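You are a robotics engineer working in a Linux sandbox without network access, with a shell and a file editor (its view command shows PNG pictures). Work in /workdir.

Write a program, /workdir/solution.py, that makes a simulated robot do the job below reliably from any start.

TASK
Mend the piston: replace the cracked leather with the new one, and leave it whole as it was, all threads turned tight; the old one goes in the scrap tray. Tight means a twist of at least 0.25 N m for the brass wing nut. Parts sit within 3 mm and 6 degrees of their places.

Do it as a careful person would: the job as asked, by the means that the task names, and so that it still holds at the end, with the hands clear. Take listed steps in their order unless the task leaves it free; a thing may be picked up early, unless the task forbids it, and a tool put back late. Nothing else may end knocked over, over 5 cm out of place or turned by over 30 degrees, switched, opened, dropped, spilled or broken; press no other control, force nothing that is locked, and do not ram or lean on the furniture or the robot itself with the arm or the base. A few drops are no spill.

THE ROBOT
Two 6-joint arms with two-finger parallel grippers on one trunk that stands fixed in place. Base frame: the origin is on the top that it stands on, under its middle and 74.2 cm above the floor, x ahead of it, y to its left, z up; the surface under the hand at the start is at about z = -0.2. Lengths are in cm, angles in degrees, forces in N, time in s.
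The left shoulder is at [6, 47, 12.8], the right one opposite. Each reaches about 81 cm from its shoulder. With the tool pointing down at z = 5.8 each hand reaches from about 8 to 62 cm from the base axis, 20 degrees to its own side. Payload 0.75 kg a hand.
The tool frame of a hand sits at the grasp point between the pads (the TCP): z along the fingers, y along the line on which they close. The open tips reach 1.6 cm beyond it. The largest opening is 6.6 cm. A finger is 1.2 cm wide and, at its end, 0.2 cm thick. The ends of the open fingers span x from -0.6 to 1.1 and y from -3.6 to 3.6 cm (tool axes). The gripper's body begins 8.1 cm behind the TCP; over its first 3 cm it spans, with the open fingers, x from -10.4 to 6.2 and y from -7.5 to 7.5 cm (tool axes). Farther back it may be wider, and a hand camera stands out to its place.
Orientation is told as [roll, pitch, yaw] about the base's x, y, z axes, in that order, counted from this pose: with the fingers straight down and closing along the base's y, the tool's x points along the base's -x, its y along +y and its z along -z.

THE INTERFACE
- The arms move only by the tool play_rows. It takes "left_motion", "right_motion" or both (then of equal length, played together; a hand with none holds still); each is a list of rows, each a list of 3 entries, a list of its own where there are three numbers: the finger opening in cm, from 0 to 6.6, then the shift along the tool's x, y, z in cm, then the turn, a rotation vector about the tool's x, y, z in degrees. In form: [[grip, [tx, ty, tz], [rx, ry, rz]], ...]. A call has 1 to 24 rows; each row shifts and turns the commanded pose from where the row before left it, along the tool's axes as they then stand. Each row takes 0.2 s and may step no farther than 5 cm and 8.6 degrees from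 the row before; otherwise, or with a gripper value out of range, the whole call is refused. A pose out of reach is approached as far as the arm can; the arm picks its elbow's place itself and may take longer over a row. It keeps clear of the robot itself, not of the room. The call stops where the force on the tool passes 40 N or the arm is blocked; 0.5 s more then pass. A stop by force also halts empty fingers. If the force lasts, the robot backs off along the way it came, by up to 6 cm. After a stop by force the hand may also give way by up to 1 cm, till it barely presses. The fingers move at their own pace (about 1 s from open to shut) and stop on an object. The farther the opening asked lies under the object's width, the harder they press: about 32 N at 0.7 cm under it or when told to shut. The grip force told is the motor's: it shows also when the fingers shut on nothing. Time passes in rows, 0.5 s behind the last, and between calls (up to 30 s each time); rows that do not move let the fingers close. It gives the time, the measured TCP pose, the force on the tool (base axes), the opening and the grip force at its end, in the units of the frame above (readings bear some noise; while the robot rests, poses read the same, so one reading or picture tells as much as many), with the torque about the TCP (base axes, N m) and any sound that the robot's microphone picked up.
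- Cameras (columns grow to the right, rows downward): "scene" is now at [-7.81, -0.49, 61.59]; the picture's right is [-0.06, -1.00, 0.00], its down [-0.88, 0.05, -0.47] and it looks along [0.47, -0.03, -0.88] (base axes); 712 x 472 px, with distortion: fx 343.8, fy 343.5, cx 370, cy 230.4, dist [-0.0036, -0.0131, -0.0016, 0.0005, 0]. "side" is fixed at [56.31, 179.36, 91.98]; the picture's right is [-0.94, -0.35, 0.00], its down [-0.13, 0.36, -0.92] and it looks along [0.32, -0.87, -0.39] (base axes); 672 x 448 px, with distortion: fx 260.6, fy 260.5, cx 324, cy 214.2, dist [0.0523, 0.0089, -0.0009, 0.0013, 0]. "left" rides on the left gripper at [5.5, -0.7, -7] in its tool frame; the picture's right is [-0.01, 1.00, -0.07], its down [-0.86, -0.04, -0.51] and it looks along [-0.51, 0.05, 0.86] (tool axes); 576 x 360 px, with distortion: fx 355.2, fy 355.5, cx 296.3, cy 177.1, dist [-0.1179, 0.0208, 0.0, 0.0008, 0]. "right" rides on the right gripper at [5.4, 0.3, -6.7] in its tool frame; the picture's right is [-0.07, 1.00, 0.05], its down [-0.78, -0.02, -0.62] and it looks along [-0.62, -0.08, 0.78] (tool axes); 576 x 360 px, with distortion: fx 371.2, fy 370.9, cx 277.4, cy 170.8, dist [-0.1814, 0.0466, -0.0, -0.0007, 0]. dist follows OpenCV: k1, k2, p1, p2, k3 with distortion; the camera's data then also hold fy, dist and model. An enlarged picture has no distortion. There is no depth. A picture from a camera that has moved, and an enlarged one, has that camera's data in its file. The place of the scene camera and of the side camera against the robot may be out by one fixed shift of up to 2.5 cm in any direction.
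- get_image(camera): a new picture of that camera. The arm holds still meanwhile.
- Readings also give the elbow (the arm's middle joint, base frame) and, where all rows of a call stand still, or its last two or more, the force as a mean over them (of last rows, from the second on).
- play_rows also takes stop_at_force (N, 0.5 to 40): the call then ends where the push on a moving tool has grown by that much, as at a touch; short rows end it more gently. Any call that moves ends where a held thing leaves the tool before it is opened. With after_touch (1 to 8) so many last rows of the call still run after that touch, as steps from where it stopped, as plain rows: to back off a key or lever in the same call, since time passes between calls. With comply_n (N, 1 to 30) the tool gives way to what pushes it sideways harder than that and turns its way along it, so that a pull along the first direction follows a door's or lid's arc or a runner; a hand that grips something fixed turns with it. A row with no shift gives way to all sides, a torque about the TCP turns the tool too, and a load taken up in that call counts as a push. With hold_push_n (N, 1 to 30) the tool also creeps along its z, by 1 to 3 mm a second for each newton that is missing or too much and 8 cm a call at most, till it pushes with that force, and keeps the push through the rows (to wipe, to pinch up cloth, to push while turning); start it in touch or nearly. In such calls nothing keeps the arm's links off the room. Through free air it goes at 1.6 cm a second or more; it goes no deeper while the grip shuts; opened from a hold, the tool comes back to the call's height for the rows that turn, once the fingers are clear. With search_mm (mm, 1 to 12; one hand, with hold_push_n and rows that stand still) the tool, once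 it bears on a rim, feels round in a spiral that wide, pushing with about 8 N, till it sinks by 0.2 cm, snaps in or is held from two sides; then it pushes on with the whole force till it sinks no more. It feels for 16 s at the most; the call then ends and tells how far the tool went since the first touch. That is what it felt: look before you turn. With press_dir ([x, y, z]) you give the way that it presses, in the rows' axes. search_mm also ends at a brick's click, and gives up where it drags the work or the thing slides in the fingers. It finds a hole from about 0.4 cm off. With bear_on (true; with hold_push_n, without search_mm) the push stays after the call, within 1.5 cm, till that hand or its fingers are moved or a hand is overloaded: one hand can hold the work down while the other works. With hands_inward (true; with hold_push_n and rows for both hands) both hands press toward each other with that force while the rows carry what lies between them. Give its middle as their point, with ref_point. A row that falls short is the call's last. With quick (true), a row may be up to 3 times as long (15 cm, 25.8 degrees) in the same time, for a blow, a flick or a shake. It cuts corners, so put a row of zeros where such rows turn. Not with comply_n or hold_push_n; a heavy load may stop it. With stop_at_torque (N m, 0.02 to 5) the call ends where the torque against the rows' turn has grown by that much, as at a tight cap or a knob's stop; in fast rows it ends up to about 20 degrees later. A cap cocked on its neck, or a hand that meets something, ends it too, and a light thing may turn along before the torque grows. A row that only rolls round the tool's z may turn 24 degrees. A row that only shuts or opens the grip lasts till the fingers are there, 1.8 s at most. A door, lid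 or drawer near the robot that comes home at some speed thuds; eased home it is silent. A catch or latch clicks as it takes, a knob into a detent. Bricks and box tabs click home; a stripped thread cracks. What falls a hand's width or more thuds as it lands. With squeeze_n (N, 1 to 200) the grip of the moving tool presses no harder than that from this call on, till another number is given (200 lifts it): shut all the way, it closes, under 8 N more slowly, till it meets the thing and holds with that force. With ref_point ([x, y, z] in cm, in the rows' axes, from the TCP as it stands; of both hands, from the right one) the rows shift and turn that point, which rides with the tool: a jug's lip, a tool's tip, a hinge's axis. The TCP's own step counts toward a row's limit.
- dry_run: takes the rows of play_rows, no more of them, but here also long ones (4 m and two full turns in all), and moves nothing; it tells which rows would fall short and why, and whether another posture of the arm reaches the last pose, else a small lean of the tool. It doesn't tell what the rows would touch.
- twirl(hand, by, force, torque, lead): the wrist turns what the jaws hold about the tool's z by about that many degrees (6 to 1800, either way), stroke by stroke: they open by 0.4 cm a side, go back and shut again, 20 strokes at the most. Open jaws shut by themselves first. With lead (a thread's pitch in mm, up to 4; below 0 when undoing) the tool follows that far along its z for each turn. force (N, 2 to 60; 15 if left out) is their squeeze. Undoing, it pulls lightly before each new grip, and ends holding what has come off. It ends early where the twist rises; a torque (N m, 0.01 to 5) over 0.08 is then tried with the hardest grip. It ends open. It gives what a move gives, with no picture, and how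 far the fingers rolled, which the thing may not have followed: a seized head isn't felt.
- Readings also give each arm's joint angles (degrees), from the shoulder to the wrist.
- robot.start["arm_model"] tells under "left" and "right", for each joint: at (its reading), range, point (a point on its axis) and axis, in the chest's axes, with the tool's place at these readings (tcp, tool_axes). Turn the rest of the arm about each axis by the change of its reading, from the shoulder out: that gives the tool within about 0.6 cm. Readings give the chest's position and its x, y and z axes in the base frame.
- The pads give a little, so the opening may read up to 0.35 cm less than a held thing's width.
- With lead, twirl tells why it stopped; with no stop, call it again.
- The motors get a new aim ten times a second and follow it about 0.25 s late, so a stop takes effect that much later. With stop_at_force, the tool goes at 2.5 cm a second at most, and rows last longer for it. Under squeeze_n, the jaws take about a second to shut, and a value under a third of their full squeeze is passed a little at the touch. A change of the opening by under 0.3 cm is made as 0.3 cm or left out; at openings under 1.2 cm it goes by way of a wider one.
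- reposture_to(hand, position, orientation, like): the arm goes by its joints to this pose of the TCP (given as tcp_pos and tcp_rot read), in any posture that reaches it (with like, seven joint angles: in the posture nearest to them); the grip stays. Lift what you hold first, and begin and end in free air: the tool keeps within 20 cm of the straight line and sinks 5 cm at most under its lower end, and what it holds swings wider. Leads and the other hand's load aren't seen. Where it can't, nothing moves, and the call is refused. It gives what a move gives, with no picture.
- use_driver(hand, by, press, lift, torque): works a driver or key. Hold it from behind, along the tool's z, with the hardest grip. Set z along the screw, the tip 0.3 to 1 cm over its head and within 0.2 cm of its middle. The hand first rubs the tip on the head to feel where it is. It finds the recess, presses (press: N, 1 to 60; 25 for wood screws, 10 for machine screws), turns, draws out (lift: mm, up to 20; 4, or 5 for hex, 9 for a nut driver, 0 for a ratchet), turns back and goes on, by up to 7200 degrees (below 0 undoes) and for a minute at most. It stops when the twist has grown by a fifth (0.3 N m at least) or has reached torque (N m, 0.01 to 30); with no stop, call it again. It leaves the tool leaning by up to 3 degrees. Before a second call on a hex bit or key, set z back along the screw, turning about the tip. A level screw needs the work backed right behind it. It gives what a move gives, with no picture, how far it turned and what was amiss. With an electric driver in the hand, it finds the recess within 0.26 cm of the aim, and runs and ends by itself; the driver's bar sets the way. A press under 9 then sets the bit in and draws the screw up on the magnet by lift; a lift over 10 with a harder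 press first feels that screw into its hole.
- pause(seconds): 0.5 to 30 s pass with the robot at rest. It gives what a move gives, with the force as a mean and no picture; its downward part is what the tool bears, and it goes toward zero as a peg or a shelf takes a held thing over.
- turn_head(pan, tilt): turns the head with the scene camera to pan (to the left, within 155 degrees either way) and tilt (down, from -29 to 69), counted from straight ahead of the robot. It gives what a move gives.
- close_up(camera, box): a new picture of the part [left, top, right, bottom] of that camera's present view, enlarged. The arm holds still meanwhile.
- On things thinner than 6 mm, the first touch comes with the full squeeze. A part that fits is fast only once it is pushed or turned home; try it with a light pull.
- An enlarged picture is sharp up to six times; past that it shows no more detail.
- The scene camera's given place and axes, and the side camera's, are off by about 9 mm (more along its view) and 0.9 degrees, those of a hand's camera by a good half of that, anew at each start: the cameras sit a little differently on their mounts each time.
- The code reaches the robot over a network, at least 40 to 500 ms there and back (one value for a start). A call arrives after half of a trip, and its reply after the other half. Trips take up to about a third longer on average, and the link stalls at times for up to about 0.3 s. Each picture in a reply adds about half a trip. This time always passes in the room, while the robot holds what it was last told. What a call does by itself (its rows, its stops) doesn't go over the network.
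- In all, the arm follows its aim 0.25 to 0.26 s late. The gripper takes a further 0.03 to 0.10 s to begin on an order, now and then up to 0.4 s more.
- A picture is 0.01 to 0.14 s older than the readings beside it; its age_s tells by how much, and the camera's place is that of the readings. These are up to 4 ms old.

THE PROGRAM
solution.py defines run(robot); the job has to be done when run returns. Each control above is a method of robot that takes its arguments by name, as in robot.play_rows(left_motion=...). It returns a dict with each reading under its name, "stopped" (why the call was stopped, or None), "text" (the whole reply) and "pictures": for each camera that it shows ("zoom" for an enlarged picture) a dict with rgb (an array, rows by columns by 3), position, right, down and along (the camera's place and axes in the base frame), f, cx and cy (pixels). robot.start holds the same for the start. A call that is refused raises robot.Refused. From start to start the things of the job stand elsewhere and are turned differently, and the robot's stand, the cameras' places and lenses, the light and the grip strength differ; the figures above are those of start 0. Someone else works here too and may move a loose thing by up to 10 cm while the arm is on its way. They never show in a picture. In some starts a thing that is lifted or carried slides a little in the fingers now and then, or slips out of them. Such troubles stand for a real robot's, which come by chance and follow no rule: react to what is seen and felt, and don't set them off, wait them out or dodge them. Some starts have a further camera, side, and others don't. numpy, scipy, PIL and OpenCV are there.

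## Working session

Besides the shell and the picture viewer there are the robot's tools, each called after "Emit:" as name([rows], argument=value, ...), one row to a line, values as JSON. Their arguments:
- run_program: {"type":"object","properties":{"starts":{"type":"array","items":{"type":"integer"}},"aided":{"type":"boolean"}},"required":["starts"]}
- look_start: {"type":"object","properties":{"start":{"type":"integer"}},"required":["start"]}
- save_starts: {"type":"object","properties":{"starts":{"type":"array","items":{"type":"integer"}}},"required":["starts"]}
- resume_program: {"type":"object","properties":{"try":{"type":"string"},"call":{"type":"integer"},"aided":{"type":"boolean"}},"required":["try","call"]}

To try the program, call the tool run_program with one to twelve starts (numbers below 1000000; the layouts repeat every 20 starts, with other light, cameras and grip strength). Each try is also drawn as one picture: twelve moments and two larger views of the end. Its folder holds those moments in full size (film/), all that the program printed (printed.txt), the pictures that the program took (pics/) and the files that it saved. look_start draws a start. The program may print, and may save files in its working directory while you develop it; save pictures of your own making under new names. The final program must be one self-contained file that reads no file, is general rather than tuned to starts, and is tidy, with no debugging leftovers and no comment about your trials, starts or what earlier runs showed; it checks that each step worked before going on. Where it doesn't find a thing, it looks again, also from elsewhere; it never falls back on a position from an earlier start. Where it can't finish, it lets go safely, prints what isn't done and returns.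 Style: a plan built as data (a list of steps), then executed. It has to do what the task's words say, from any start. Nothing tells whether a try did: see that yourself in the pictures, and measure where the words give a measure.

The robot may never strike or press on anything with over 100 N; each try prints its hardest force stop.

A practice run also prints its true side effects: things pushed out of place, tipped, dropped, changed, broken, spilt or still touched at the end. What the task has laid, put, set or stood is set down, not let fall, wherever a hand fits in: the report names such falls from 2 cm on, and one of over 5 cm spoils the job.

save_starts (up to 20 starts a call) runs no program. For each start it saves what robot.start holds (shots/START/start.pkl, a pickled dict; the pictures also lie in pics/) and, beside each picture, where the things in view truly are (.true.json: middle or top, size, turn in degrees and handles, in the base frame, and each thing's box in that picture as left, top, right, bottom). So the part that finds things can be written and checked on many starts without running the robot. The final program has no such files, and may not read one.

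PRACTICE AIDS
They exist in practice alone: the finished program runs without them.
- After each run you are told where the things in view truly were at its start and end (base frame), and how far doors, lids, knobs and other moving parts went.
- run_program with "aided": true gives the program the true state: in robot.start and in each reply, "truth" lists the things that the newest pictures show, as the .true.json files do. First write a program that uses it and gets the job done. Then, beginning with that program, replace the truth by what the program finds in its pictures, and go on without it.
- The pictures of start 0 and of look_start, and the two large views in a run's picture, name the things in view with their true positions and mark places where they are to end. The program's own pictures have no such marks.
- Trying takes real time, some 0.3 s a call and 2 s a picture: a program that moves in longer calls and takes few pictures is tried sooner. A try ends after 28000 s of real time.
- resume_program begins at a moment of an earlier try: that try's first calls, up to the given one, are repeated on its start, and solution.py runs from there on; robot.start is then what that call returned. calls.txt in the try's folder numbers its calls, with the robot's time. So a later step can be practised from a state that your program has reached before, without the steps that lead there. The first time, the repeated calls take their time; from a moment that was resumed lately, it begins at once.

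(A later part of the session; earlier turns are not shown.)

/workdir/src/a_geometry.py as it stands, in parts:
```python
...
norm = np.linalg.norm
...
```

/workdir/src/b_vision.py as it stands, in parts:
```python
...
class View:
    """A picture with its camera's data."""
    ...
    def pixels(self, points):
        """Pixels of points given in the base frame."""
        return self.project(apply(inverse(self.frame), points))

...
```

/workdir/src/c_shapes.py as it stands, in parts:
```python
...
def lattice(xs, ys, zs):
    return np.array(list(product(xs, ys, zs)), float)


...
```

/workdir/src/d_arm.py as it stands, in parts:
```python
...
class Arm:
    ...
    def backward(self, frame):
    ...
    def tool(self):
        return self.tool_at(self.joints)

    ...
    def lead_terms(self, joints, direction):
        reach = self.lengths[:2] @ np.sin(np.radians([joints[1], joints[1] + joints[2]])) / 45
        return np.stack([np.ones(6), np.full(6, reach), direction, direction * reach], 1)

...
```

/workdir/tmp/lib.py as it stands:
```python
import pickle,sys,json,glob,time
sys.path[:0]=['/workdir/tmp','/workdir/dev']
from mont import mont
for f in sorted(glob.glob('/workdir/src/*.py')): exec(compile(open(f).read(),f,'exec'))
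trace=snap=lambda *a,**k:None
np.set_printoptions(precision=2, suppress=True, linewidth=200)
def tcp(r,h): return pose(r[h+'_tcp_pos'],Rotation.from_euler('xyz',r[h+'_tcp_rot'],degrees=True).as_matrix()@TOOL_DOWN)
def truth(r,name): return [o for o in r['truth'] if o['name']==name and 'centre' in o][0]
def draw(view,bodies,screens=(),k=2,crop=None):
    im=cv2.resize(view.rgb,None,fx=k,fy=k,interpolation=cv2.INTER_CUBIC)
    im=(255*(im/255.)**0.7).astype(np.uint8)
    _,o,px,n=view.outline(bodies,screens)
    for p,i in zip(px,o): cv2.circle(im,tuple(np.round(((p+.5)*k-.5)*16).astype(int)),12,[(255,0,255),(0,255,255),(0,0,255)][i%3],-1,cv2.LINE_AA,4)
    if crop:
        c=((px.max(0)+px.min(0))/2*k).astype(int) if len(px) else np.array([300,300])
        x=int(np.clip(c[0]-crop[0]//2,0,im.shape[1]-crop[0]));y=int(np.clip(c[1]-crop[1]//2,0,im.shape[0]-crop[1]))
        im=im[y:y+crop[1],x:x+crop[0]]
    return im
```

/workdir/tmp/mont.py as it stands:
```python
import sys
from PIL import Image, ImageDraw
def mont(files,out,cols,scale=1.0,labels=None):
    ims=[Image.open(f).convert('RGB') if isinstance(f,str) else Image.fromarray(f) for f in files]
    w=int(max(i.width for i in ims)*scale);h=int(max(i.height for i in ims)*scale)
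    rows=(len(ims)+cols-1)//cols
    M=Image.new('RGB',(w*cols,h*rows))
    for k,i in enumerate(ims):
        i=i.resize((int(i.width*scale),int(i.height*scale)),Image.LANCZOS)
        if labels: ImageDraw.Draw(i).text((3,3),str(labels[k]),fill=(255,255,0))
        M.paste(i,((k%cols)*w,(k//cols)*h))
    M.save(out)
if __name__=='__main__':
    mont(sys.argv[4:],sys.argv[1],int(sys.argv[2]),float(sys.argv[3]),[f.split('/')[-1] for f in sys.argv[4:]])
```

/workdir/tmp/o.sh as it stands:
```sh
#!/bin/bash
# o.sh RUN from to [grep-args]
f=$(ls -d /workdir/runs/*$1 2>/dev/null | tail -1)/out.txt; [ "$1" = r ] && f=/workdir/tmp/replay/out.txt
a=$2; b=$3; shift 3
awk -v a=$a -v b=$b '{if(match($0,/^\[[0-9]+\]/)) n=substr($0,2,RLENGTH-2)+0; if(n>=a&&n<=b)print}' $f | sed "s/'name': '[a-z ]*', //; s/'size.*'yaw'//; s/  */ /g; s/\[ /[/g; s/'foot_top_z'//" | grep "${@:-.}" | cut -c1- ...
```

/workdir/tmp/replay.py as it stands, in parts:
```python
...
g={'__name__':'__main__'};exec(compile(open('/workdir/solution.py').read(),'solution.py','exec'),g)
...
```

Emit:
run_program(starts=[0,1], aided=true)

```text
start 0: the program ran to its end; ended at 809 s after 410 calls; force stops 0; side effects: none; picture: runs/015_start0/film.png
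truly, at the start (base frame, cm): new leather middle [24.7, 15.8, 0.6], turned -55.0 degrees; brass follower middle [16.9, 4.7, 8.9], turned -94.0 degrees; red rubber valve middle [16.9, 4.7, 10.7], turned -94.0 degrees; steel valve guard middle [16.9, 4.7, 12.1], turned -94.0 degrees; white spacer middle [16.9, 4.7, 13.3], turned -94.0 degrees; brass wing nut middle [16.9, 4.7, 15.1], turned -94.0 degrees; cracked leather middle [16.9, 4.7, 8.1], turned -94.0 degrees; scrap tray top [17.1, -16.3, 0.3], turned -96.0 degrees; piston leaflet middle [40.8, -3.9, 13.5], turned -89.0 degrees; scrap tray middle [17.1, -16.3, 1.3], turned -96.0 degrees
truly, at the end (base frame, cm): new leather middle [16.9, 4.6, 8.1], turned -71.0 degrees; brass follower middle [16.9, 4.6, 8.9], turned -93.0 degrees; red rubber valve middle [16.9, 4.6, 10.7], turned -92.0 degrees; steel valve guard middle [17.0, 4.6, 12.1], turned -94.0 degrees; white spacer middle [16.9, 4.6, 13.3], turned -95.0 degrees; brass wing nut middle [16.9, 4.7, 15.1], turned 33.0 degrees; cracked leather middle [17.5, -16.1, 1.0], turned -103.0 degrees; scrap tray top [17.1, -16.3, 0.3], turned -96.0 degrees; scrap tray middle [17.1, -16.3, 1.3], turned -96.0 degrees; piston leaflet middle [40.8, -3.9, 13.5], turned -89.0 degrees
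The piston is mended.

start 1: the program ran to its end; ended at 999 s after 439 calls; force stops 0; side effects: none; picture: runs/015_start1/film.png
truly, at the start (base frame, cm): new leather middle [44.2, 0.8, 0.8], turned 174.0 degrees; brass follower middle [31.6, 0.1, 9.7], turned -92.0 degrees; red rubber valve middle [31.6, 0.1, 11.6], turned -92.0 degrees; steel valve guard middle [31.6, 0.1, 13.1], turned -92.0 degrees; white spacer middle [31.6, 0.1, 14.4], turned -92.0 degrees; brass wing nut middle [31.6, 0.1, 16.4], turned -92.0 degrees; cracked leather middle [31.6, 0.1, 8.8], turned -92.0 degrees; scrap tray top [30.3, -24.1, 0.3], turned -93.0 degrees; scrap tray middle [30.3, -24.1, 1.4], turned -93.0 degrees
truly, at the end (base frame, cm): new leather middle [31.6, 0.2, 8.8], turned -176.0 degrees; brass follower middle [31.6, 0.2, 9.7], turned -82.0 degrees; red rubber valve middle [31.6, 0.1, 11.7], turned -81.0 degrees; steel valve guard middle [31.5, 0.1, 13.1], turned -91.0 degrees; white spacer middle [31.6, 0.1, 14.4], turned -92.0 degrees; brass wing nut middle [31.6, 0.1, 16.4], turned -97.0 degrees; cracked leather middle [29.6, -23.7, 1.2], turned -111.0 degrees; scrap tray top [30.3, -24.1, 0.3], turned -93.0 degrees; scrap tray middle [30.3, -24.1, 1.4], turned -93.0 degrees
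take off the brass wing nut: stopped in row 20 (right hand): the held thing left the tool; the commanded pose is now the measured one
put on the red rubber valve: the red rubber valve is not where it was
The piston is mended.
```

```bash
cd /workdir && tmp/o.sh 015_start1 0 200 -v -e settle -e '  travel'
```

```text
[0] STEP 1 clear_view 0.0
[1] mount left [0.41 -0.22 -0.97 0.14 -0.33 -0.27] [0.83 0.85]
[2] travel [19.79 31.14 25.81] 1 10.835 2.0
[4] mount right [-0.26 -0.81 0.44 -0.03 -0.28 -0.14] [0.88 0.89]
[5] travel [19.74 -31.16 25.81] 1 10.835 2.0
[6] STEP 2 find_piston 10.8
[8] leaflet 0.339 [54.04 12.54 0. ] -12.0
[9] NOTE close_up {'3.77 times; it has an f, cx and cy of its own': ''}
[9] piston 0.561 [33.44 -0.57 -2.16] 87.614 1.11
[9] travel [27.24 8.22 25. ] 1 6.935 2.0
[11] calib 0.583 [-0.76 0.36 0.04 2.52 -1.05 1.43 -0. 0. 0. 0. -0. -0. 1.56 0.14 0.38 0.17 0.02] 1.024 res 0.479
[11] travel [23.08 3.88 13. ] 1 4.635 2.0
[13] calib 0.164 [-0.76 0.36 0.04 2.52 -1.05 1.43 -0. 0. 0. 0. -0. -0. 1.56 0.14 0.38 0.17 0.02] 1.024 res 0.479
[13] travel [32.73 5.66 20. ] 6 2.581 2.0
[16] calib 0.577 [-0.43 0.13 0.02 2.42 -1.01 2.03 0. -0. 0. 0. 0. -0. 1.21 -0.28 -0.14 -0.1 0.07] 1.07 res 1.398
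[16] travel [21.52 8.69 22. ] 1 2.398 2.0
[18] calib 0.542 [-0.58 0.34 0.12 2.41 -1.28 1.67 0. 0. -0. -0. -0. 0. 1.11 -0.24 -0.32 0.02 0.07] 1.066 res 1.311
[18] travel [19.79 31.14 25.81] 1 9.679 2.0
[19] travel [27.15 -9.27 25. ] 1 7.751 2.0
[21] calib 0.616 [-1.61 0.54 0.09 2.39 -1.45 1.55 0.03 0.63 -0.03 -0.56 0.99 -1.75 0.51 0.52 -0.48 -0.87 0.07] 1.067 res 1.349
[21] travel [23.03 -4.89 13. ] 1 5.024 2.0
[23] calib 0.518 [-1.63 0.58 -0.06 2.39 -1.35 1.49 -0.06 0.54 0. -0.51 1.04 -1.86 0.47 0.52 -0.43 -0.83 0.07] 1.068 res 1.366
[23] travel [32.54 -5.53 20. ] 1 2.635 2.0
[25] calib 0.614 [-1.64 0.65 -0.07 2.39 -1.41 1.44 -0.06 0.54 0.09 -0.61 1.01 -1.91 0.44 0.5 -0.48 -0.78 0.07] 1.068 res 1.367
[25] travel [19.74 -31.16 25.81] 1 3.132 2.0
[27] NOTE close_up {'4.53 times; it has an f, cx and cy of its own': ''}
[27] head 0.55 [-0.46 -0.26 0.66 -0.38 -0.08 0.82]
[27] STEP 3 find_spare 60.9
[28] leaflet 0.343 [53.65 12.65 -0.43] -14.0
[28] tray 0.406 [29.33 -23.95 -0.43] 84.261 [13.88 12.43 3.03]
[29] NOTE close_up {'3.13 times; it has an f, cx and cy of its own': ''}
[29] search new leather 0.121 [27.8 -20.77 -0.44] [44.2, 0.8, 0.8]
[30] NOTE close_up {'3.12 times; it has an f, cx and cy of its own': ''}
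[30] search new leather 0.092 [29.08 8.07 -0.48] [44.2, 0.8, 0.8]
[31] NOTE close_up {'3.56 times; it has an f, cx and cy of its own': ''}
[31] search new leather 0.074 [58.55 -32.45 -0.58] [44.2, 0.8, 0.8]
[32] NOTE close_up {'3.52 times; it has an f, cx and cy of its own': ''}
[32] search new leather 0.109 [51.27 23.69 -0.36] [44.2, 0.8, 0.8]
[33] NOTE close_up {'2.66 times; it has an f, cx and cy of its own': ''}
[33] search new leather 0.077 [11.47 -29.76 -0.3 ] [44.2, 0.8, 0.8]
[34] NOTE close_up {'2.63 times; it has an f, cx and cy of its own': ''}
[34] search new leather 0.148 [-8.16 5.36 -0.44] [44.2, 0.8, 0.8]
[34] travel [32.85 -10.55 19.57] 1 3.79 2.0
[36] search new leather 0.731 [44.34 0.37 -0.59] [44.2, 0.8, 0.8]
[36] travel [19.74 -31.16 25.81] 1 3.849 2.0
[37] STEP 4 lay_aside brass wing nut 79.2
[37] travel [31.61 -0.23 17.53] 5 0.535 0.526
[39] rod 0.612 356 [0.08 0.11 -0.1 0.09 0.36 0.06]
[39] nut 0.586 0.105 -0.361 [[15.0, 17.7], -92.0, 0]
[44] gripped brass wing nut 0.936 [0.13 0.01 0.31] 32.7
[46] turned [-0.08 -0.15 14.57] w 2.0 F [-2.0, -3.0, -2.3] T -0.07 spin -89 t 102.0
[49] rod 0.588 515 [0.04 0.1 -0.06 0.1 0.1 0.12]
[49] nut 0.593 0.07 -136.823 [[15.1, 17.8], 131.0, 0]
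[50] gripped brass wing nut 0.936 [-0.23 -0.04 0.16] 33.4
[52] turned [-0.04 -0.19 14.4 ] w 2.0 F [-1.1, -2.0, 0.5] T -0.06 spin -90 t 117.3
[55] rod 0.597 509 [0.07 0.1 -0.15 0.05 0.52 -0.15]
[55] nut 0.582 0.238 43.693 [[15.2, 17.9], -49.0, 0]
[62] gripped brass wing nut 0.936 [0.14 0.05 0.26] 33.8
[63] turned [-0.06 -0.13 14.62] w 2.0 F [4.6, 9.9, 6.0] T -0.04 spin -90 t 136.0
[66] rod 0.603 489 [0.07 0.11 -0.12 0.02 0.53 -0.12]
[66] nut 0.594 0.297 -136.221 [[15.3, 18.0], 131.0, 0]
[67] gripped brass wing nut 0.936 [-0.12 -0.06 0.31] 33.4
[68] turned [-0.06 -0.14 14.75] w 2.0 F [3.4, 4.9, 4.9] T -0.06 spin -89 t 147.9
[71] rod 0.597 487 [0.07 0.1 -0.13 -0.04 0.49 -0.01]
[71] nut 0.615 0.402 43.445 [[15.4, 18.0], -49.0, 0]
[72] gripped brass wing nut 0.936 [0.15 0.06 0.23] 32.7
[73] turned [-0.06 -0.19 14.75] w 2.0 F [2.3, 3.8, 3.2] T -0.04 spin -90 t 160.3
[76] rod 0.588 482 [0.08 0.09 -0.13 -0.07 0.45 -0.04]
[76] nut 0.621 0.461 -136.264 [[15.4, 18.1], 132.0, 0]
[78] gripped brass wing nut 0.936 [-0.25 -0.11 0.16] 32.8
[79] turned [-0.11 -0.23 14.75] w 2.0 F [0.3, -0.2, 1.4] T -0.08 spin -90 t 173.5
[82] rod 0.586 476 [0.02 0.13 -0.11 -0.02 0.47 -0.15]
[82] nut 0.631 0.564 43.515 [[15.5, 18.2], -49.0, 0]
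[83] gripped brass wing nut 0.936 [0.16 -0. 0.62] 32.9
[84] turned [-0.03 -0.2 15.26] w 2.0 F [4.6, 8.1, 0.6] T -0.03 spin -89 t 185.5
[87] rod 0.596 473 [0.06 0.12 -0.14 -0.04 0.44 -0.12]
[87] nut 0.625 0.633 -136.582 [[15.6, 18.3], 131.0, 0]
[88] gripped brass wing nut 0.936 [-0.18 -0.05 0.41] 32.9
[89] turned [-0.07 -0.21 15.15] w 2.0 F [7.7, 13.2, 4.6] T -0.03 spin -89 t 197.7
[90] held [-0.07 -0.21 15.15] w 2.0 F [-1.2, -0.7, -2.7] T 0.03 spin -89 t 200.0
[93] rod 0.595 486 [0.08 0.1 -0.1 -0.06 0.45 -0.15]
[93] nut 0.624 0.708 43.738 [[15.7, 18.4], -49.0, 0]
[94] gripped brass wing nut 0.936 [0.28 0.12 0.68] 32.8
[95] turned [-0.11 -0.29 15.44] w 2.0 F [4.6, 9.6, 6.2] T -0.05 spin -90 t 211.9
[96] held [-0.13 -0.28 15.45] w 2.0 F [-5.4, -9.7, -7.6] T -0.03 spin -90 t 214.1
[99] rod 0.593 471 [0.05 0.1 -0.12 -0.04 0.49 -0.27]
[99] nut 0.632 0.785 -136.171 [[15.8, 18.4], 131.0, 0]
[100] gripped brass wing nut 0.936 [-0.21 -0.08 0.72] 33.3
[101] turned [-0.09 -0.22 15.69] w 2.0 F [4.8, 8.7, 2.1] T -0.01 spin -90 t 225.6
[102] comes [-0.17 -0.17 16.78] w 2.0 F [-3.4, -5.6, -3.1] T 0.0 spin -90 t 227.7
[103] travel [18.54 -4.39 5.89] 4 0.777 0.683
[104] STOPPED play_rows stopped in row 20 (right hand): the held thing left the tool; the commanded pose is now the measured one
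[104] NOTE play_rows {'heard': 'thud'}
[104] TROUBLE stopped in row 20 (right hand): the held thing left the tool; the commanded pose is now the measured one
[106] travel [19.74 -31.16 25.81] 1 3.108 2.0
[108] leaflet 0.343 [53.65 12.65 -0.43] -14.0
[108] tray 0.426 [29.49 -24.36 -0.43] 86.625 [13.44 12.49 2.72]
[109] NOTE close_up {'3.82 times; it has an f, cx and cy of its own': ''}
[109] search new leather 0.848 [44.11 0.46 -0.38] [44.2, 0.8, 0.8]
[110] NOTE close_up {'5.15 times; it has an f, cx and cy of its own': ''}
[110] nut 0.103 0.96 44.138 [[-0.1, 2.6], -135.0, 0]
[110] nut 0.17 -0.14 40.207 [[-0.1, 2.6], -135.0, 0]
[111] NOTE close_up {'3.13 times; it has an f, cx and cy of its own': ''}
[111] search brass wing nut 0.177 [42.36 -30.91 -0.46] [18.4, -4.0, 1.3]
[112] NOTE close_up {'3.12 times; it has an f, cx and cy of its own': ''}
[112] search brass wing nut 0.109 [30.08 5.04 -0.52] [18.4, -4.0, 1.3]
[113] NOTE close_up {'3.56 times; it has an f, cx and cy of its own': ''}
[113] search brass wing nut 0.134 [58.58 -31.56 -0.4 ] [18.4, -4.0, 1.3]
[114] NOTE close_up {'3.52 times; it has an f, cx and cy of its own': ''}
[114] search brass wing nut 0.129 [44.29 34.12 -0.33] [18.4, -4.0, 1.3]
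[115] NOTE close_up {'2.66 times; it has an f, cx and cy of its own': ''}
[115] search brass wing nut 0.245 [-7.08 -28.91 -0.45] [18.4, -4.0, 1.3]
[116] NOTE close_up {'2.63 times; it has an f, cx and cy of its own': ''}
[116] search brass wing nut 0.231 [-4.97 11.57 -0.47] [18.4, -4.0, 1.3]
[116] travel [32.85 -10.55 19.57] 1 5.655 2.0
[118] search brass wing nut 0.349 [27.82 -2.64 -0.47] [18.4, -4.0, 1.3]
[118] travel [19.74 -31.16 25.81] 1 5.589 2.0
[119] travel [32.87 10.39 19.57] 1 5.697 2.0
[121] search brass wing nut 0.308 [27.99 0.87 -0.39] [18.4, -4.0, 1.3]
[121] travel [19.79 31.14 25.81] 1 5.428 2.0
[122] travel [20.13 -33.38 20.02] 1 8.372 2.0
[124] search brass wing nut 0.285 [43.22 -5.41 0.28] [18.4, -4.0, 1.3]
[124] travel [19.74 -31.16 25.81] 1 8.358 2.0
[125] travel [24.64 -9.63 20.02] 1 4.367 2.0
[126] off path [-0.2 -1.67 2.97 0.02 -1.4 -0.18]
[128] search brass wing nut 0.307 [23.66 -22.19 -0.04] [18.4, -4.0, 1.3]
[128] travel [19.79 31.14 25.81] 1 4.285 2.0
[129] travel [25.34 -11.5 19.57] 1 9.528 2.0
[131] search brass wing nut 0.669 [18.33 -4.28 -0.24] [18.4, -4.0, 1.3]
[131] travel [19.74 -31.16 25.81] 1 9.483 2.0
[132] STEP 5 lay_aside white spacer 308.8
[132] grasp right 6 0.0 6.0
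[132] travel [31.65 0.07 19.52] 1 2.394 2.0
[134] rod 0.587 255 [0.04 0.12 -0.02 -0.04 0.04 -0.15]
[134] on rod white spacer 0.802 [0.01 -0. 0.05 -0.37 -1.16 0. ]
[147] gripped white spacer 1.1 [-0.01 0.06 0.42] 17.7
[148] lifted [0.06 0.1 17.38] w 2.35 F [-3.6, -6.6, -4.5] T -0.04 spin 2 t 336.0
[148] travel [44.14 -17.92 5.61] 4 1.198 1.173
[150] hold 0.629 [0.06 -0.02 -0.08 -0.66 1.3 0. ] 1.0 tips in part [-0.1 0.01 0.49] tilt 1.513 1
[151] down 0.18 [41.06 -16.65 0.3 ] w 2.35 F [0.3, 0.3, 2.9] T 0.03 spin 0 t 344.2
[154] lying white spacer 0.817 [-0.04 0.02 0.07 -0.03 -0.14 -0.01] -0.101
[154] STEP 6 lay_aside steel valve guard 347.9
[154] grasp right 6 0.0 6.017
[154] travel [31.65 0.07 19.84] 5 2.799 2.0
[156] rod 0.595 205 [0.03 0.12 -0.06 -0.02 0.1 -0.14]
[156] on rod steel valve guard 0.702 [-0. 0.01 -0. 0.19 0.15 0. ]
[162] gripped steel valve guard 2.059 [0.03 -0.05 0.74] 19.6
[163] lifted [0.01 -0.05 17.87] w 4.4 F [-4.5, -9.2, -4.6] T -0.01 spin 2 t 368.7
[163] travel [15.57 -14.77 5.94] 4 1.519 1.319
[165] hold 0.69 [0.05 -0.01 -0.06 0.08 1.69 -0. ] 1.0 tips in part [-0.02 0.01 0.81] tilt 1.488 0
[166] down 0.37 [14.43 -13.98 0.77] w 4.4 F [-0.6, -1.1, 7.3] T 0.04 spin 2 t 378.0
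[169] lying steel valve guard 0.758 [0.01 -0.02 -0.01 -0.04 -0.24 -0. ] 0.006
[169] STEP 7 lay_aside red rubber valve 381.4
[169] grasp right 6 0.0 6.197
[169] travel [31.65 0.07 19.79] 4 2.123 2.0
[171] rod 0.646 277 [0.01 0.13 -0.02 -0.06 0.06 -0.19]
[171] on rod red rubber valve 0.73 [-0.04 0.02 0.09 0.49 0.58 0. ]
[173] gripped red rubber valve 1.053 [0.04 -0.08 0.55] 12.1
[174] lifted [0.07 -0.1 17.58] w 2.25 F [-3.3, -6.7, -2.9] T -0.01 spin 2 t 399.4
[174] travel [44.22 -28.39 5.74] 4 1.365 1.243
[176] hold 0.637 [0.05 -0. -0.11 0.27 1.95 -0.01] 1.007 tips in part [-0.01 0.01 0.66] tilt 2.385 1
[177] STOPPED play_rows stopped in row 12 (right hand): the force on the tool changed by as much as was asked; the commanded pose now lies on the row's line, as far along
[177] down 0.26 [41.1 -26.42 0.54] w 2.25 F [0.3, -0.4, 5.9] T 0.01 spin 2 t 408.3
[180] lying red rubber valve 0.722 [-0. -0.02 0.04 0.19 0.4 0.02] -0.043
[180] STEP 8 lay_aside brass follower 412.0
[180] grasp right 6 0.0 15.786
[180] travel [31.65 0.07 20.96] 4 2.65 2.0
[182] rod 0.653 291 [0.05 0.12 -0.04 -0. 0.09 -0.06]
[182] on rod brass follower 0.717 [-0. 0.01 0.05 0.27 -0.06 -0. ]
[193] gripped brass follower 1.872 [0.1 -0.1 2.02] 19.6
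[194] lifted [0.36 -0.18 18.33] w 4.0 F [-5.1, -9.6, -7.5] T -0.02 spin 2 t 440.3
[194] travel [4.95 -13.18 7.21] 3 0.634 0.596
[196] hold 0.618 [-0.11 -0.01 -0.06 -0.79 1.78 0.02] 1.0 tips in part [0.18 0. 2.08] tilt 3.003 3
[197] STOPPED play_rows stopped in row 11 (right hand): the force on the tool changed by as much as was asked; the commanded pose now lies on the row's line, as far along
[197] down 0.19 [4.84 -12.3 1.8 ] w 3.98 F [-0.1, -0.4, 4.0] T -0.03 spin 2 t 449.6
[200] lying brass follower 0.705 [-0.05 0. 0.31 -0.15 0.3 -0.01] 0.149
[200] STEP 9 scrap cracked leather 453.1
[200] grasp right 6 0.0 9.19
[200] travel [31.65 0.07 19.73] 7 1.88 1.68
```

View /workdir/runs/015_start1/film.png

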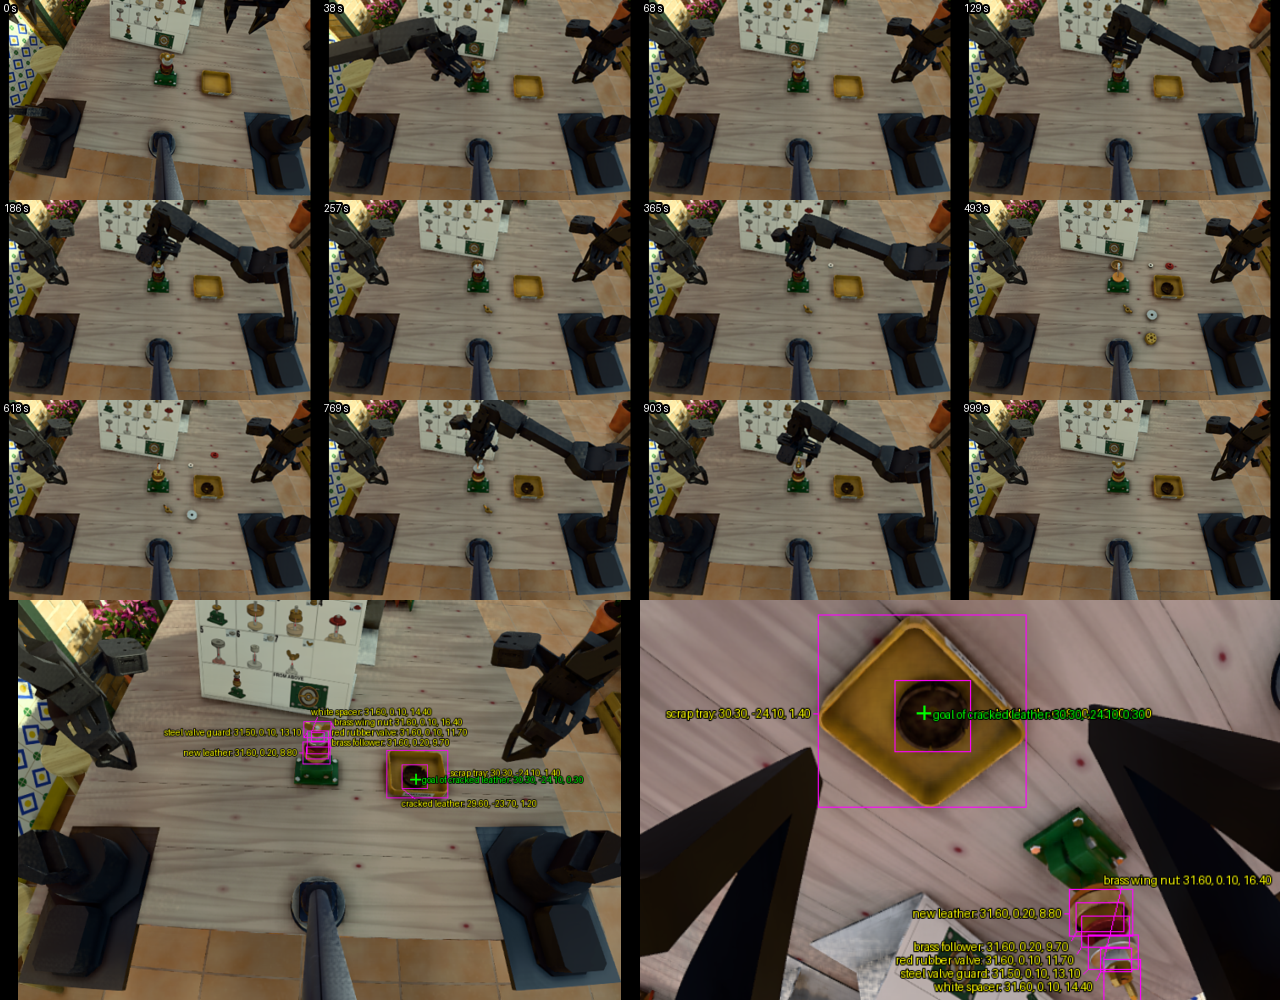

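```bash
cd /workdir && tmp/o.sh 015_start1 200 500 -v -e '  travel' -e ' travel' -e NOTE -e '] rod' | cut -c1-140; cat tmp/replay.py
```

```text
[200] lying brass follower 0.705 [-0.05 0. 0.31 -0.15 0.3 -0.01] 0.149
[200] STEP 9 scrap cracked leather 453.1
[200] grasp right 6 0.0 9.19
[203] on rod cracked leather 0.681 [0.01 0. -0. 0.14 -0.55 0. ]
[204] settle 0 [0.74 0.56 -0.53 -0.42 -0.15 -0.06]
[206] settle 1 [0.24 0.75 0.94 -0.26 -0.4 0.06]
[207] gripped cracked leather 2.771 [0.1 0.03 0.72] 19.0
[208] lifted [0.09 -0.01 17.75] w 5.92 F [-5.0, -8.9, -4.4] T -0.01 spin 2 t 476.1
[210] hold 0.62 [0.01 -0.02 -0.05 0.3 -0.71 -0.03] 1.001 tips in part [0.08 0.01 0.77] tilt 1.629 2
[211] down 0.34 [27.46 -22.5 1.14] w 5.92 F [-2.7, -2.3, 11.5] T -0.02 spin 1 t 485.1
[214] lying cracked leather 0.679 [-0.08 0.09 0.08 -0.16 0.02 -0.02] 0.522
[216] leaflet 0.343 [53.65 12.65 -0.43] -14.0
[216] tray 0.474 [29.92 -24.37 -0.43] 85.703 [13.37 11.66 2.59]
[217] search cracked leather 0.634 [29.14 -23.92 0.06] [29.6, -23.7, 1.2]
[217] STEP 10 mount new leather 492.2
[217] grasp right 12 0.0 15.223
[219] lying new leather 0.817 [-0.01 0.01 -0.35 0.05 0.2 0. ] -0.305
[220] settle 0 [0. -0.39 -0.31 0.13 0.17 0.05]
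[223] settle 2 [-0.57 0.32 -0.65 -0.6 -0.22 0.09]
[224] gripped new leather 2.785 [-0.2 0.01 0.5 ] 18.4
[227] hold 0.572 [-0.09 -0.02 -0.08 0.23 0.29 -0. ] 1.0 tips in part [-0.02 0.01 0.58] tilt 0.521 1
[228] settle 1 [-0.22 -0.4 0.11 -0.08 0.04 -0.03]
[229] enter 0.6 -0.26 [-0.04 0.05 15.33] w 5.95 F [0.7, 3.0, -0.3] T -0.01 spin 2 t 521.6
[230] enter 1.2 -0.01 [-0.05 0.04 15.01] w 5.95 F [-0.3, -0.3, -0.6] T -0.01 spin 2 t 523.8
[231] seated 0.28 [0.01 0.06 8. ] w 5.95 F [1.4, 2.4, 9.7] T -0.04 spin 2 t 528.9
[234] on rod new leather 0.774 [0.01 0.01 0.02 -0.03 0.13 -0. ]
[234] STEP 11 mount brass follower 533.0
[234] grasp right 6 0.0 15.786
[237] lying brass follower 0.675 [-0.02 0.01 0.01 -0.02 0.12 0.01] 0.16
[241] settle 3 [0.49 0.66 -0.19 0.25 -0.09 -0.2 ]
[242] gripped brass follower 1.849 [0.12 0.04 1.82] 19.2
[245] hold 0.638 [0.03 0.02 -0.14 0.44 1.19 0. ] 1.0 tips in part [0.06 0. 1.97] tilt 1.663 1
[246] settle 1 [0.54 0.16 -0.65 -0.05 -0.02 0.09]
[247] enter 0.6 -0.22 [0.03 0.03 16.67] w 3.95 F [3.0, 5.7, 0.1] T 0.0 spin 2 t 561.2
[248] enter 1.2 -0.47 [-0. 0.02 15.87] w 3.95 F [-1.9, -0.6, -4.9] T -0.02 spin 2 t 563.4
[249] seated 0.14 [-0.01 0.01 9.57] w 3.85 F [2.2, 4.3, 7.6] T -0.01 spin 2 t 568.8
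[252] on rod brass follower 0.771 [0.01 -0.02 0.02 0.57 -0.02 -0. ]
[252] STEP 12 mount red rubber valve 573.1
[252] grasp right 6 0.0 6.197
[254] lying red rubber valve 0.057 [0.22 0.61 0. -0.01 -0.03 -0. ] -0.039
[254] TROUBLE the red rubber valve is not where it was
[258] leaflet 0.343 [53.65 12.65 -0.43] -14.0
[258] tray 0.48 [30.03 -24.33 -0.43] 85.8 [13.26 11.81 2.44]
[259] search cracked leather 0.643 [29.13 -23.91 0.07] [29.6, -23.7, 1.2]
[260] search red rubber valve 0.697 [51.93 -32.7 -0.42] [52.6, -32.2, 0.6]
[261] search steel valve guard 0.88 [15.46 -14.74 -0.61] [15.7, -14.6, 0.7]
[262] search white spacer 0.735 [43.9 -17.74 -0.51] [44.2, -17.3, 0.5]
[263] search brass wing nut 0.169 [24.15 -18.07 -0.22] [18.4, -4.0, 1.3]
[264] search brass wing nut 0.182 [42.38 -30.89 -0.47] [18.4, -4.0, 1.3]
[265] search brass wing nut 0.318 [-6.19 2.83 -0.45] [18.4, -4.0, 1.3]
[266] search brass wing nut 0.116 [27.33 35.58 -0.41] [18.4, -4.0, 1.3]
[267] search brass wing nut 0.235 [-4.96 12.03 -0.42] [18.4, -4.0, 1.3]
[268] search brass wing nut 0.118 [58.61 -31.45 -0.41] [18.4, -4.0, 1.3]
[269] search brass wing nut 0.291 [58.73 31.76 -0.39] [18.4, -4.0, 1.3]
[271] search brass wing nut 0.223 [27.43 -1.79 -0.43] [18.4, -4.0, 1.3]
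[274] search brass wing nut 0.308 [28.03 1.74 -0.5 ] [18.4, -4.0, 1.3]
[277] search brass wing nut 0.152 [23.8 -29.91 0.05] [18.4, -4.0, 1.3]
[280] search brass wing nut 0.185 [24.86 -33.92 -0.26] [18.4, -4.0, 1.3]
[283] search brass wing nut 0.598 [18.26 -4.51 -0.09] [18.4, -4.0, 1.3]
[284] grasp right 6 0.0 6.197
[286] lying red rubber valve 0.718 [0.2 -0.04 -0.13 -0.07 0.34 0.01] -0.115
[290] settle 3 [-0.41 0.7 -0.76 -0.27 -0.24 -0.12]
[291] gripped red rubber valve 0.866 [-0.06 0.28 0.48] 9.1
[294] hold 0.626 [0.03 -0.01 -0.12 -0.13 1.48 -1.99] 0.897 tips in part [-0.02 0.01 0.59] tilt 0.921 1
[305] settle 11 [-0.15 -0.22 -0.44 -0.19 0.35 0.02]
[306] enter 0.6 0.25 [-0.06 0.01 15.83] w 2.02 F [2.8, 5.8, 2.0] T -0.03 spin 2 t 694.1
[307] enter 1.2 -0.15 [0.01 0.01 14.88] w 2.23 F [2.7, 6.1, 1.8] T -0.02 spin 2 t 697.0
[308] seated 0.16 [-0.04 -0.02 10.7 ] w 2.25 F [1.7, 2.3, 6.0] T -0.01 spin 2 t 702.2
[311] on rod red rubber valve 0.679 [-0.09 -0.02 0.09 0.6 0.73 0. ]
[311] STEP 13 mount steel valve guard 706.4
[311] grasp right 6 0.0 6.017
[313] lying steel valve guard 0.761 [0. -0.18 0.16 0.14 0.15 0.01] -0.024
[316] settle 2 [-0.55 0.46 -0.18 0.11 0.04 -0.17]
[317] gripped steel valve guard 2.059 [-0.12 0.08 0.67] 18.8
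[320] hold 0.712 [-0.02 -0.01 0.02 -0.09 1.53 -0. ] 1.0 tips in part [0.04 0.01 0.65] tilt 1.617 0
[324] settle 4 [0.82 -0.15 -0.26 -0.03 -0.08 -0.12]
[325] enter 0.6 0.37 [-0.02 -0.04 15.99] w 4.4 F [0.2, 0.5, 2.8] T 0.02 spin 2 t 736.4
[326] enter 1.2 0.03 [0.1 0.03 15.12] w 4.4 F [-0.5, -0.3, -3.4] T -0.01 spin 2 t 739.3
[327] seated 0.16 [0.15 -0. 12.06] w 4.4 F [1.7, 4.5, 5.8] T -0.01 spin 2 t 743.4
[330] on rod steel valve guard 0.659 [-0. 0.02 -0.03 0.95 0.18 0. ]
[330] STEP 14 mount white spacer 747.1
[330] grasp right 6 0.0 6.0
[332] lying white spacer 0.832 [0.01 0.01 -0.01 0.1 -0.04 -0. ] -0.092
[336] settle 3 [0.51 0.53 -0.52 0.23 -0.23 -0.14]
[337] gripped white spacer 1.1 [-0. 0.13 0.33] 18.5
[340] hold 0.628 [-0.01 -0.01 -0.1 -0.28 1.98 0. ] 1.0 tips in part [0.08 0.01 0.43] tilt 1.77 0
[342] settle 2 [-0.02 -0.59 -0.24 0.48 0.84 0.07]
[343] enter 0.6 0.04 [0.07 -0.06 15.48] w 2.35 F [4.4, 7.8, 3.0] T 0.0 spin 2 t 775.7
[344] enter 1.2 0.07 [0.08 -0.03 14.95] w 2.35 F [2.1, 5.9, 1.8] T 0.01 spin 2 t 778.5
[345] seated 0.31 [0.1 -0.07 13.39] w 2.35 F [1.0, 1.0, 7.6] T 0.02 spin 2 t 781.5
[348] on rod white spacer 0.764 [-0.03 -0.01 0.12 -0.66 -1.14 -0. ]
[348] STEP 15 fasten brass wing nut 785.4
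[350] lying brass wing nut 0.608 [0.02 0.24 -0.21 -0.09 1.01 0.2 ] 0.129
[351] settle 0 [-0.48 0.82 0.39 -0.1 -0.1 0.03]
[352] settle 0 [-0.26 0.17 0.61 0.25 -0.18 -0.2 ]
[353] gripped brass wing nut 0.936 [-0.11 0.08 0.41] 33.0
[356] hold 0.694 [-0. 0.01 -0.14 0.63 0.12 0.11] 1.0 tips in part [-0.07 -0.02 0.55] tilt 0.849 1
[366] settle 10 [0.64 0.58 0.96 0.33 0.6 0.09]
[367] enter 0.6 0.24 [0.01 -0.1 15.78] w 2.0 F [-0.6, -0.7, -1.7] T -0.05 spin -88 t 821.4
[369] turned [0.07 0.13 15.42] w 2.0 F [-6.6, -11.2, -13.0] T 0.06 spin 90 t 830.9
[373] nut 0.57 0.868 -135.712 [[15.8, 18.4], 132.0, 0]
[375] settle 1 [-0.15 0.14 0.76 0.02 -0.09 0.02]
[376] gripped brass wing nut 0.936 [0.15 -0.04 0.54] 33.2
[377] turned [0.09 0.13 15.35] w 2.0 F [3.5, 10.2, 6.5] T 0.05 spin 90 t 850.7
[380] nut 0.6 0.746 89.656 [[15.7, 18.4], -3.0, 0]
[381] settle 1 [-0.43 0.01 0.19 0.17 0.33 0.06]
[382] gripped brass wing nut 0.936 [-0.21 0.09 0.54] 33.2
[384] turned [0.07 0.25 15.25] w 2.0 F [-0.2, 0.6, 0.7] T 0.03 spin 89 t 869.8
[387] nut 0.601 0.696 -90.285 [[15.6, 18.3], 177.0, 0]
[387] settle 0 [-0.24 -0.08 -0.07 0.06 0.04 -0.1 ]
[388] gripped brass wing nut 0.936 [0.16 -0.06 0.29] 32.7
[389] turned [0.06 0.19 14.92] w 2.0 F [6.3, 11.3, 4.4] T 0.06 spin 90 t 882.4
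[392] nut 0.608 0.596 89.23 [[15.5, 18.2], -3.0, 0]
[392] settle 0 [-0.49 0.01 -0.05 -0.32 -0.06 -0.22]
[393] gripped brass wing nut 0.936 [-0.11 0.05 0.29] 33.3
[394] turned [0.05 0.14 14.86] w 2.0 F [0.3, 1.7, -5.4] T 0.05 spin 90 t 894.9
[397] nut 0.607 0.518 -90.918 [[15.5, 18.1], 177.0, 0]
[398] settle 1 [0.14 0.6 0.87 0.54 -0.03 -0.05]
[399] gripped brass wing nut 0.936 [0.19 -0.07 0.34] 33.0
[400] turned [0.09 0.18 14.83] w 2.0 F [1.8, 3.5, 1.3] T 0.05 spin 90 t 908.4
[403] nut 0.61 0.427 89.435 [[15.4, 18.1], -3.0, 0]
[403] settle 0 [-0.32 0.2 0.78 0.25 0.1 0.05]
[404] gripped brass wing nut 0.936 [-0.12 0.06 0.41] 33.1
[405] turned [0.06 0.1 14.85] w 2.0 F [3.9, 7.2, 3.3] T 0.06 spin 89 t 920.4
[408] nut 0.607 0.351 -90.622 [[15.3, 18.0], 177.0, 0]
[409] settle 1 [0.33 -0.8 -0.75 -0.11 -0.1 0.21]
[410] gripped brass wing nut 0.936 [0.27 -0.14 0.23] 33.2
[411] turned [0.13 0.34 14.58] w 2.0 F [1.2, 2.9, 0.1] T 0.07 spin 90 t 933.8
[414] nut 0.581 0.284 89.316 [[15.2, 17.9], -3.0, 0]
[414] settle 0 [-0.27 -0.03 0.15 0.19 0.19 -0.17]
[415] gripped brass wing nut 0.936 [-0.18 0.06 0.11] 32.8
[416] turned [0.06 0.14 14.41] w 2.0 F [3.9, 6.2, 2.7] T 0.08 spin 90 t 945.9
[419] nut 0.57 0.198 -90.813 [[15.1, 17.8], 177.0, 0]
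[419] settle 0 [-0.54 -0.04 0.76 0.08 0.14 -0.19]
[420] gripped brass wing nut 0.936 [0.14 -0.07 0.54] 32.8
[422] turned [0.06 0.14 14.68] w 2.0 F [1.4, 4.7, 1.1] T 0.06 spin 90 t 964.9
[425] nut 0.57 0.113 89.339 [[15.1, 17.7], -3.0, 0]
[425] settle 0 [-0.1 0.02 0.5 0.08 0.03 -0.02]
[426] gripped brass wing nut 0.936 [-0.17 0.08 0.39] 33.0
[427] STOPPED play_rows stopped in row 14 (right hand): the torque grew by the amount asked; the commanded pose is now the measured one
[427] turned [-0.18 0.05 14.52] w 2.0 F [2.8, 7.7, 8.4] T -0.38 spin 2 t 978.6
[429] tight 3.0 2.319 0.24 0.22 2.0 -96.0
[431] tight 5.5 4.112 0.41 0.33 2.0 -96.0
[433] tight 8.0 6.194 0.47 0.4 2.0 -97.0
[435] nut 0.611 0.082 -4.603 [[15.0, 17.7], -97.0, 0]
[435] STEP 16 scrap cracked leather 988.2
[436] off path [3.14 -0.37 0.46 -0.67 0.38 5.13]
[438] leaflet 0.343 [53.65 12.65 -0.43] -14.0
[438] tray 0.464 [29.93 -24.4 -0.43] 86.172 [13.49 11.67 2.57]
[439] search cracked leather 0.638 [29.13 -23.91 0.06] [29.6, -23.7, 1.2]
[439] STEP 17 withdraw 996.2
[439] END calls 440 pics 113 clock 996.2 cpu 95.49
# replay.py RUN : runs the current solution.py on the logged replies
import sys,glob,pickle,os,shutil
run=glob.glob(f'/workdir/runs/*{sys.argv[1]}')[-1]
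L=pickle.load(open(run+'/log.pkl','rb'))
class Done(BaseException): pass
class Fake:
    class Refused(Exception): pass
    start=L[0][2];i=0
    def __getattr__(s,n):
        def call(**k):
            s.i+=1
            if s.i>=len(L) or s.i>int((sys.argv+[9999])[2]): raise Done
            if L[s.i][0]!=n: print('diverged at',s.i,n,L[s.i][0]);raise Done
            if 'refused' in L[s.i][2]: raise s.Refused(L[s.i][2]['refused'])
            return L[s.i][2]
        return call
g={'__name__':'__main__'};exec(compile(open('/workdir/solution.py').read(),'solution.py','exec'),g)
shutil.rmtree('/workdir/tmp/replay',True);os.makedirs('/workdir/tmp/replay');g['_DIR']='/workdir/tmp/replay'
try: g['run'](Fake())
except Done: pass
```

```bash
cd /workdir && cat > tmp/t2.py <<'E'
import sys
sys.argv=['x',sys.argv[1],sys.argv[3],sys.argv[2]]
src=open('/workdir/tmp/replay.py').read().replace("try: g['run']","""
A=g['Arm'];_p=A.play
def play(self,rows,**k):
    q0=self.joints.copy();z0=self.tool[2,3]
    try:_p(self,rows,**k)
    finally:
        n=len(g['_LOG'])-1
        if n>=int(sys.argv[3]): print(n,len(rows),'dq',(self.joints-q0)[:5],'cmd-q',(self.backward(self.aim)-self.joints),'dz %.2f'%(self.tool[2,3]-z0),'lead',*[(self.lead*self.lead_terms(self.joints,g['np'].full(6,d))).sum(1)[1:3] for d in(-1.,1.)],round(self.joints[2]))
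A.play=play
try: g['run']""")
exec(src)
E
python tmp/t2.py 015_start1 73 103; grep -h STOPPED runs/015_start1/out.txt | head -2 | cut -c1-400
```

```text
73 13 dq [ 0.31  0.38 -0.81  0.1   0.63] cmd-q [ 0.06 -1.94 -0.33 -0.02  0.07 -0.26] dz 0.06 lead [-2.5  -1.27] [-0.26 -0.4 ] 28
74 2 dq [ 0.06 -0.12  0.02 -0.2   0.1 ] cmd-q [-0.04 -1.26 -0.85  0.16  0.15  0.07] dz 0.10 lead [-2.5  -1.27] [-0.26 -0.4 ] 28
75 12 dq [-0.31  0.07  0.52 -0.   -0.39] cmd-q [-0.02 -1.94 -0.9   0.13  0.35  0.12] dz -0.33 lead [-2.5  -1.27] [-0.26 -0.4 ] 28
77 1 dq [ 0.04 -0.29 -0.05  0.21 -0.06] cmd-q [-0.01 -2.54 -0.83  0.07 -0.02 -0.02] dz 0.30 lead [-2.52 -1.27] [-0.25 -0.49] 28
78 2 dq [-0.03 -0.05  0.38  0.   -0.33] cmd-q [ 0.05 -1.34 -1.26 -0.04  0.6   0.13] dz -0.15 lead [-2.53 -1.27] [-0.25 -0.49] 29
79 13 dq [ 0.21  0.16 -0.43 -0.11  0.37] cmd-q [ 0.03 -1.66 -0.73 -0.04  0.17 -0.42] dz 0.07 lead [-2.53 -1.27] [-0.25 -0.49] 28
80 2 dq [-0.    0.08 -0.64 -0.1   0.56] cmd-q [ 0.03 -1.48 -0.25  0.05 -0.29  0.22] dz 0.25 lead [-2.53 -1.27] [-0.25 -0.49] 28
81 12 dq [-0.27 -0.09  0.13  0.2  -0.04] cmd-q [ 0.03 -1.79 -0.46 -0.09 -0.08  0.34] dz 0.02 lead [-2.53 -1.27] [-0.25 -0.49] 28
83 2 dq [-0.01  0.01 -0.48 -0.1   0.17] cmd-q [ 0.04 -1.39 -0.39  0.06  0.07  0.13] dz 0.24 lead [-2.51 -1.27] [-0.25 -0.46] 27
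84 13 dq [ 0.32  0.29 -0.65  0.1   0.56] cmd-q [ 0.05 -1.79 -0.68  0.02  0.58 -0.39] dz 0.06 lead [-2.51 -1.27] [-0.25 -0.46] 27
85 2 dq [-0.02 -0.07 -0.37 -0.1   0.25] cmd-q [ 0.05 -1.31 -0.5   0.06 -0.01  0.14] dz 0.26 lead [-2.51 -1.27] [-0.25 -0.46] 26
86 12 dq [-0.27 -0.19  1.3   0.1  -0.81] cmd-q [ 0.01 -1.9  -0.32 -0.04 -0.07  0.1 ] dz -0.49 lead [-2.51 -1.27] [-0.25 -0.46] 28
88 2 dq [-0.01 -0.02  0.02 -0.   -0.2 ] cmd-q [ 0.04 -1.37 -0.86 -0.04  0.41  0.09] dz 0.01 lead [-2.53 -1.27] [-0.25 -0.41] 28
89 13 dq [ 0.37  0.05 -0.22 -0.2   0.18] cmd-q [-0.   -1.64 -0.9   0.14  0.56 -0.45] dz 0.07 lead [-2.53 -1.27] [-0.25 -0.41] 27
90 5 dq [-0.01  0.92 -1.71  0.01  1.38] cmd-q [ 0.03 -1.64 -0.93 -0.06  0.14  0.17] dz 0.01 lead [-2.54 -1.28] [-0.26 -0.41] 26
91 2 dq [-0.    0.11 -0.55 -0.1   0.54] cmd-q [ 0.03 -1.51 -0.29  0.06 -0.33  0.1 ] dz 0.18 lead [-2.54 -1.28] [-0.26 -0.41] 25
92 12 dq [-0.25 -1.19  2.38  0.3  -1.9 ] cmd-q [-0.07 -1.67 -0.49 -0.05  0.04  0.35] dz -0.11 lead [-2.52 -1.27] [-0.25 -0.41] 28
94 2 dq [ 0.04 -0.05 -0.34 -0.1   0.1 ] cmd-q [-0.02 -1.32 -0.49  0.06  0.1   0.06] dz 0.23 lead [-2.48 -1.27] [-0.25 -0.4 ] 27
95 13 dq [ 0.06  1.5  -2.83  0.01  2.23] cmd-q [ 0.02 -1.51 -0.73  0.    0.18 -0.3 ] dz 0.04 lead [-2.5  -1.28] [-0.26 -0.4 ] 24
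96 5 dq [-0.    1.13 -2.11  0.    1.68] cmd-q [ 0.02 -1.63 -0.72 -0.05 -0.05  0.17] dz 0.01 lead [-2.51 -1.28] [-0.26 -0.4 ] 22
97 2 dq [ 0.03  0.02 -0.46 -0.21  0.43] cmd-q [-0.01 -1.41 -0.38  0.16 -0.23 -0.  ] dz 0.21 lead [-2.51 -1.28] [-0.26 -0.4 ] 22
98 12 dq [-0.17 -2.14  4.88  0.2  -3.85] cmd-q [-0.04 -1.94 -0.17  0.01 -0.2   0.33] dz -0.49 lead [-2.49 -1.27] [-0.25 -0.4 ] 27
100 2 dq [ 0.02 -0.21 -0.24 -0.1   0.15] cmd-q [ 0.01 -1.18 -0.56  0.06  0.02  0.09] dz 0.32 lead [-2.51 -1.27] [-0.25 -0.33] 26
101 12 dq [ 0.2   0.97 -2.16  0.1   1.69] cmd-q [-0.03 -1.69 -0.23  0.13 -0.12 -0.14] dz 0.20 lead [-2.52 -1.27] [-0.26 -0.33] 24
102 5 dq [ 0.01  0.59 -3.37  0.    2.58] cmd-q [ 0.01 -1.07  0.53 -0.05 -0.94  0.15] dz 1.17 lead [-2.51 -1.27] [-0.25 -0.33] 21
103 5 dq [ 0.03  1.94 -4.7  -0.1   3.06] cmd-q [-0.02 -0.67 -0.18  0.04 -0.29  0.03] dz 0.53 lead [-2.52 -1.27] [-0.26 -0.33] 16
103 21 dq [0. 0. 0. 0. 0.] cmd-q [ 11.62 -21.67  63.65   0.67 -43.45  91.47] dz 0.00 lead [-2.52 -1.27] [-0.26 -0.33] 16
[104] STOPPED play_rows stopped in row 20 (right hand): the held thing left the tool; the commanded pose is now the measured one
[177] STOPPED play_rows stopped in row 12 (right hand): the force on the tool changed by as much as was asked; the commanded pose now lies on the row's line, as far along as the tool got
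```

View /workdir/start0/pics/000_side.png

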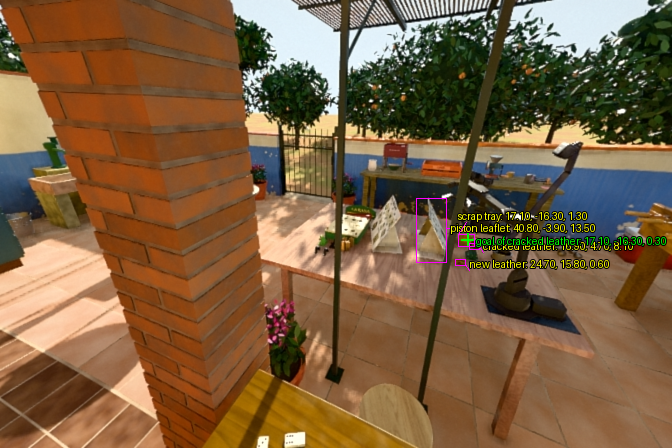

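```bash
cd /workdir/tmp && cat > t3.py <<'E'
import lib
from lib import *
ims=[]
for n in range(40):
    s=pickle.load(open(f'/workdir/shots/{n}/start.pkl','rb'))
    if 'side' not in s['pictures']: continue
    v=View(s['pictures']['side']);d=norm(v.frame[:3,3]-[0,0,30])
    if abs(v.frame[1,3])<.8*norm(v.frame[:2,3]):continue
    c=v.pixels(np.array([-5,0,30.]));r=45*v.focal[0]/d;k=200/r
    M=np.array([[k,0,200-k*c[0]],[0,k,200-k*c[1]]]);im=cv2.warpAffine(v.rgb,M,(400,400),flags=cv2.INTER_CUBIC);im=(255*(im/255)**.6).astype(np.uint8)
    for p in lattice((-20,-10,0),[0],range(0,61,10)): cv2.circle(im,tuple((M@[*v.pixels(p),1]).round().astype(int)),2,(255,0,255),-1)
    print(n,v.frame[:3,3],s['pictures']['scene']['position']);ims.append(im)
    if len(ims)==6:break
mont(ims,'a.jpg',3,1)
E
python t3.py
```

```text
0 [ 56.31 179.36  91.98] [-7.81 -0.49 61.59]
1 [  63.7  -203.41  126.86] [-8.25  0.61 61.26]
2 [ 184.91 -349.25  154.41] [-6.11 -1.1  63.3 ]
3 [ 170.15 -305.    118.04] [-9.12  1.49 60.75]
4 [ 204.89 -386.93   81.26] [-6.95 -0.7  62.37]
5 [ 180.76 -349.49  119.08] [-9.36 -3.56 61.08]
```

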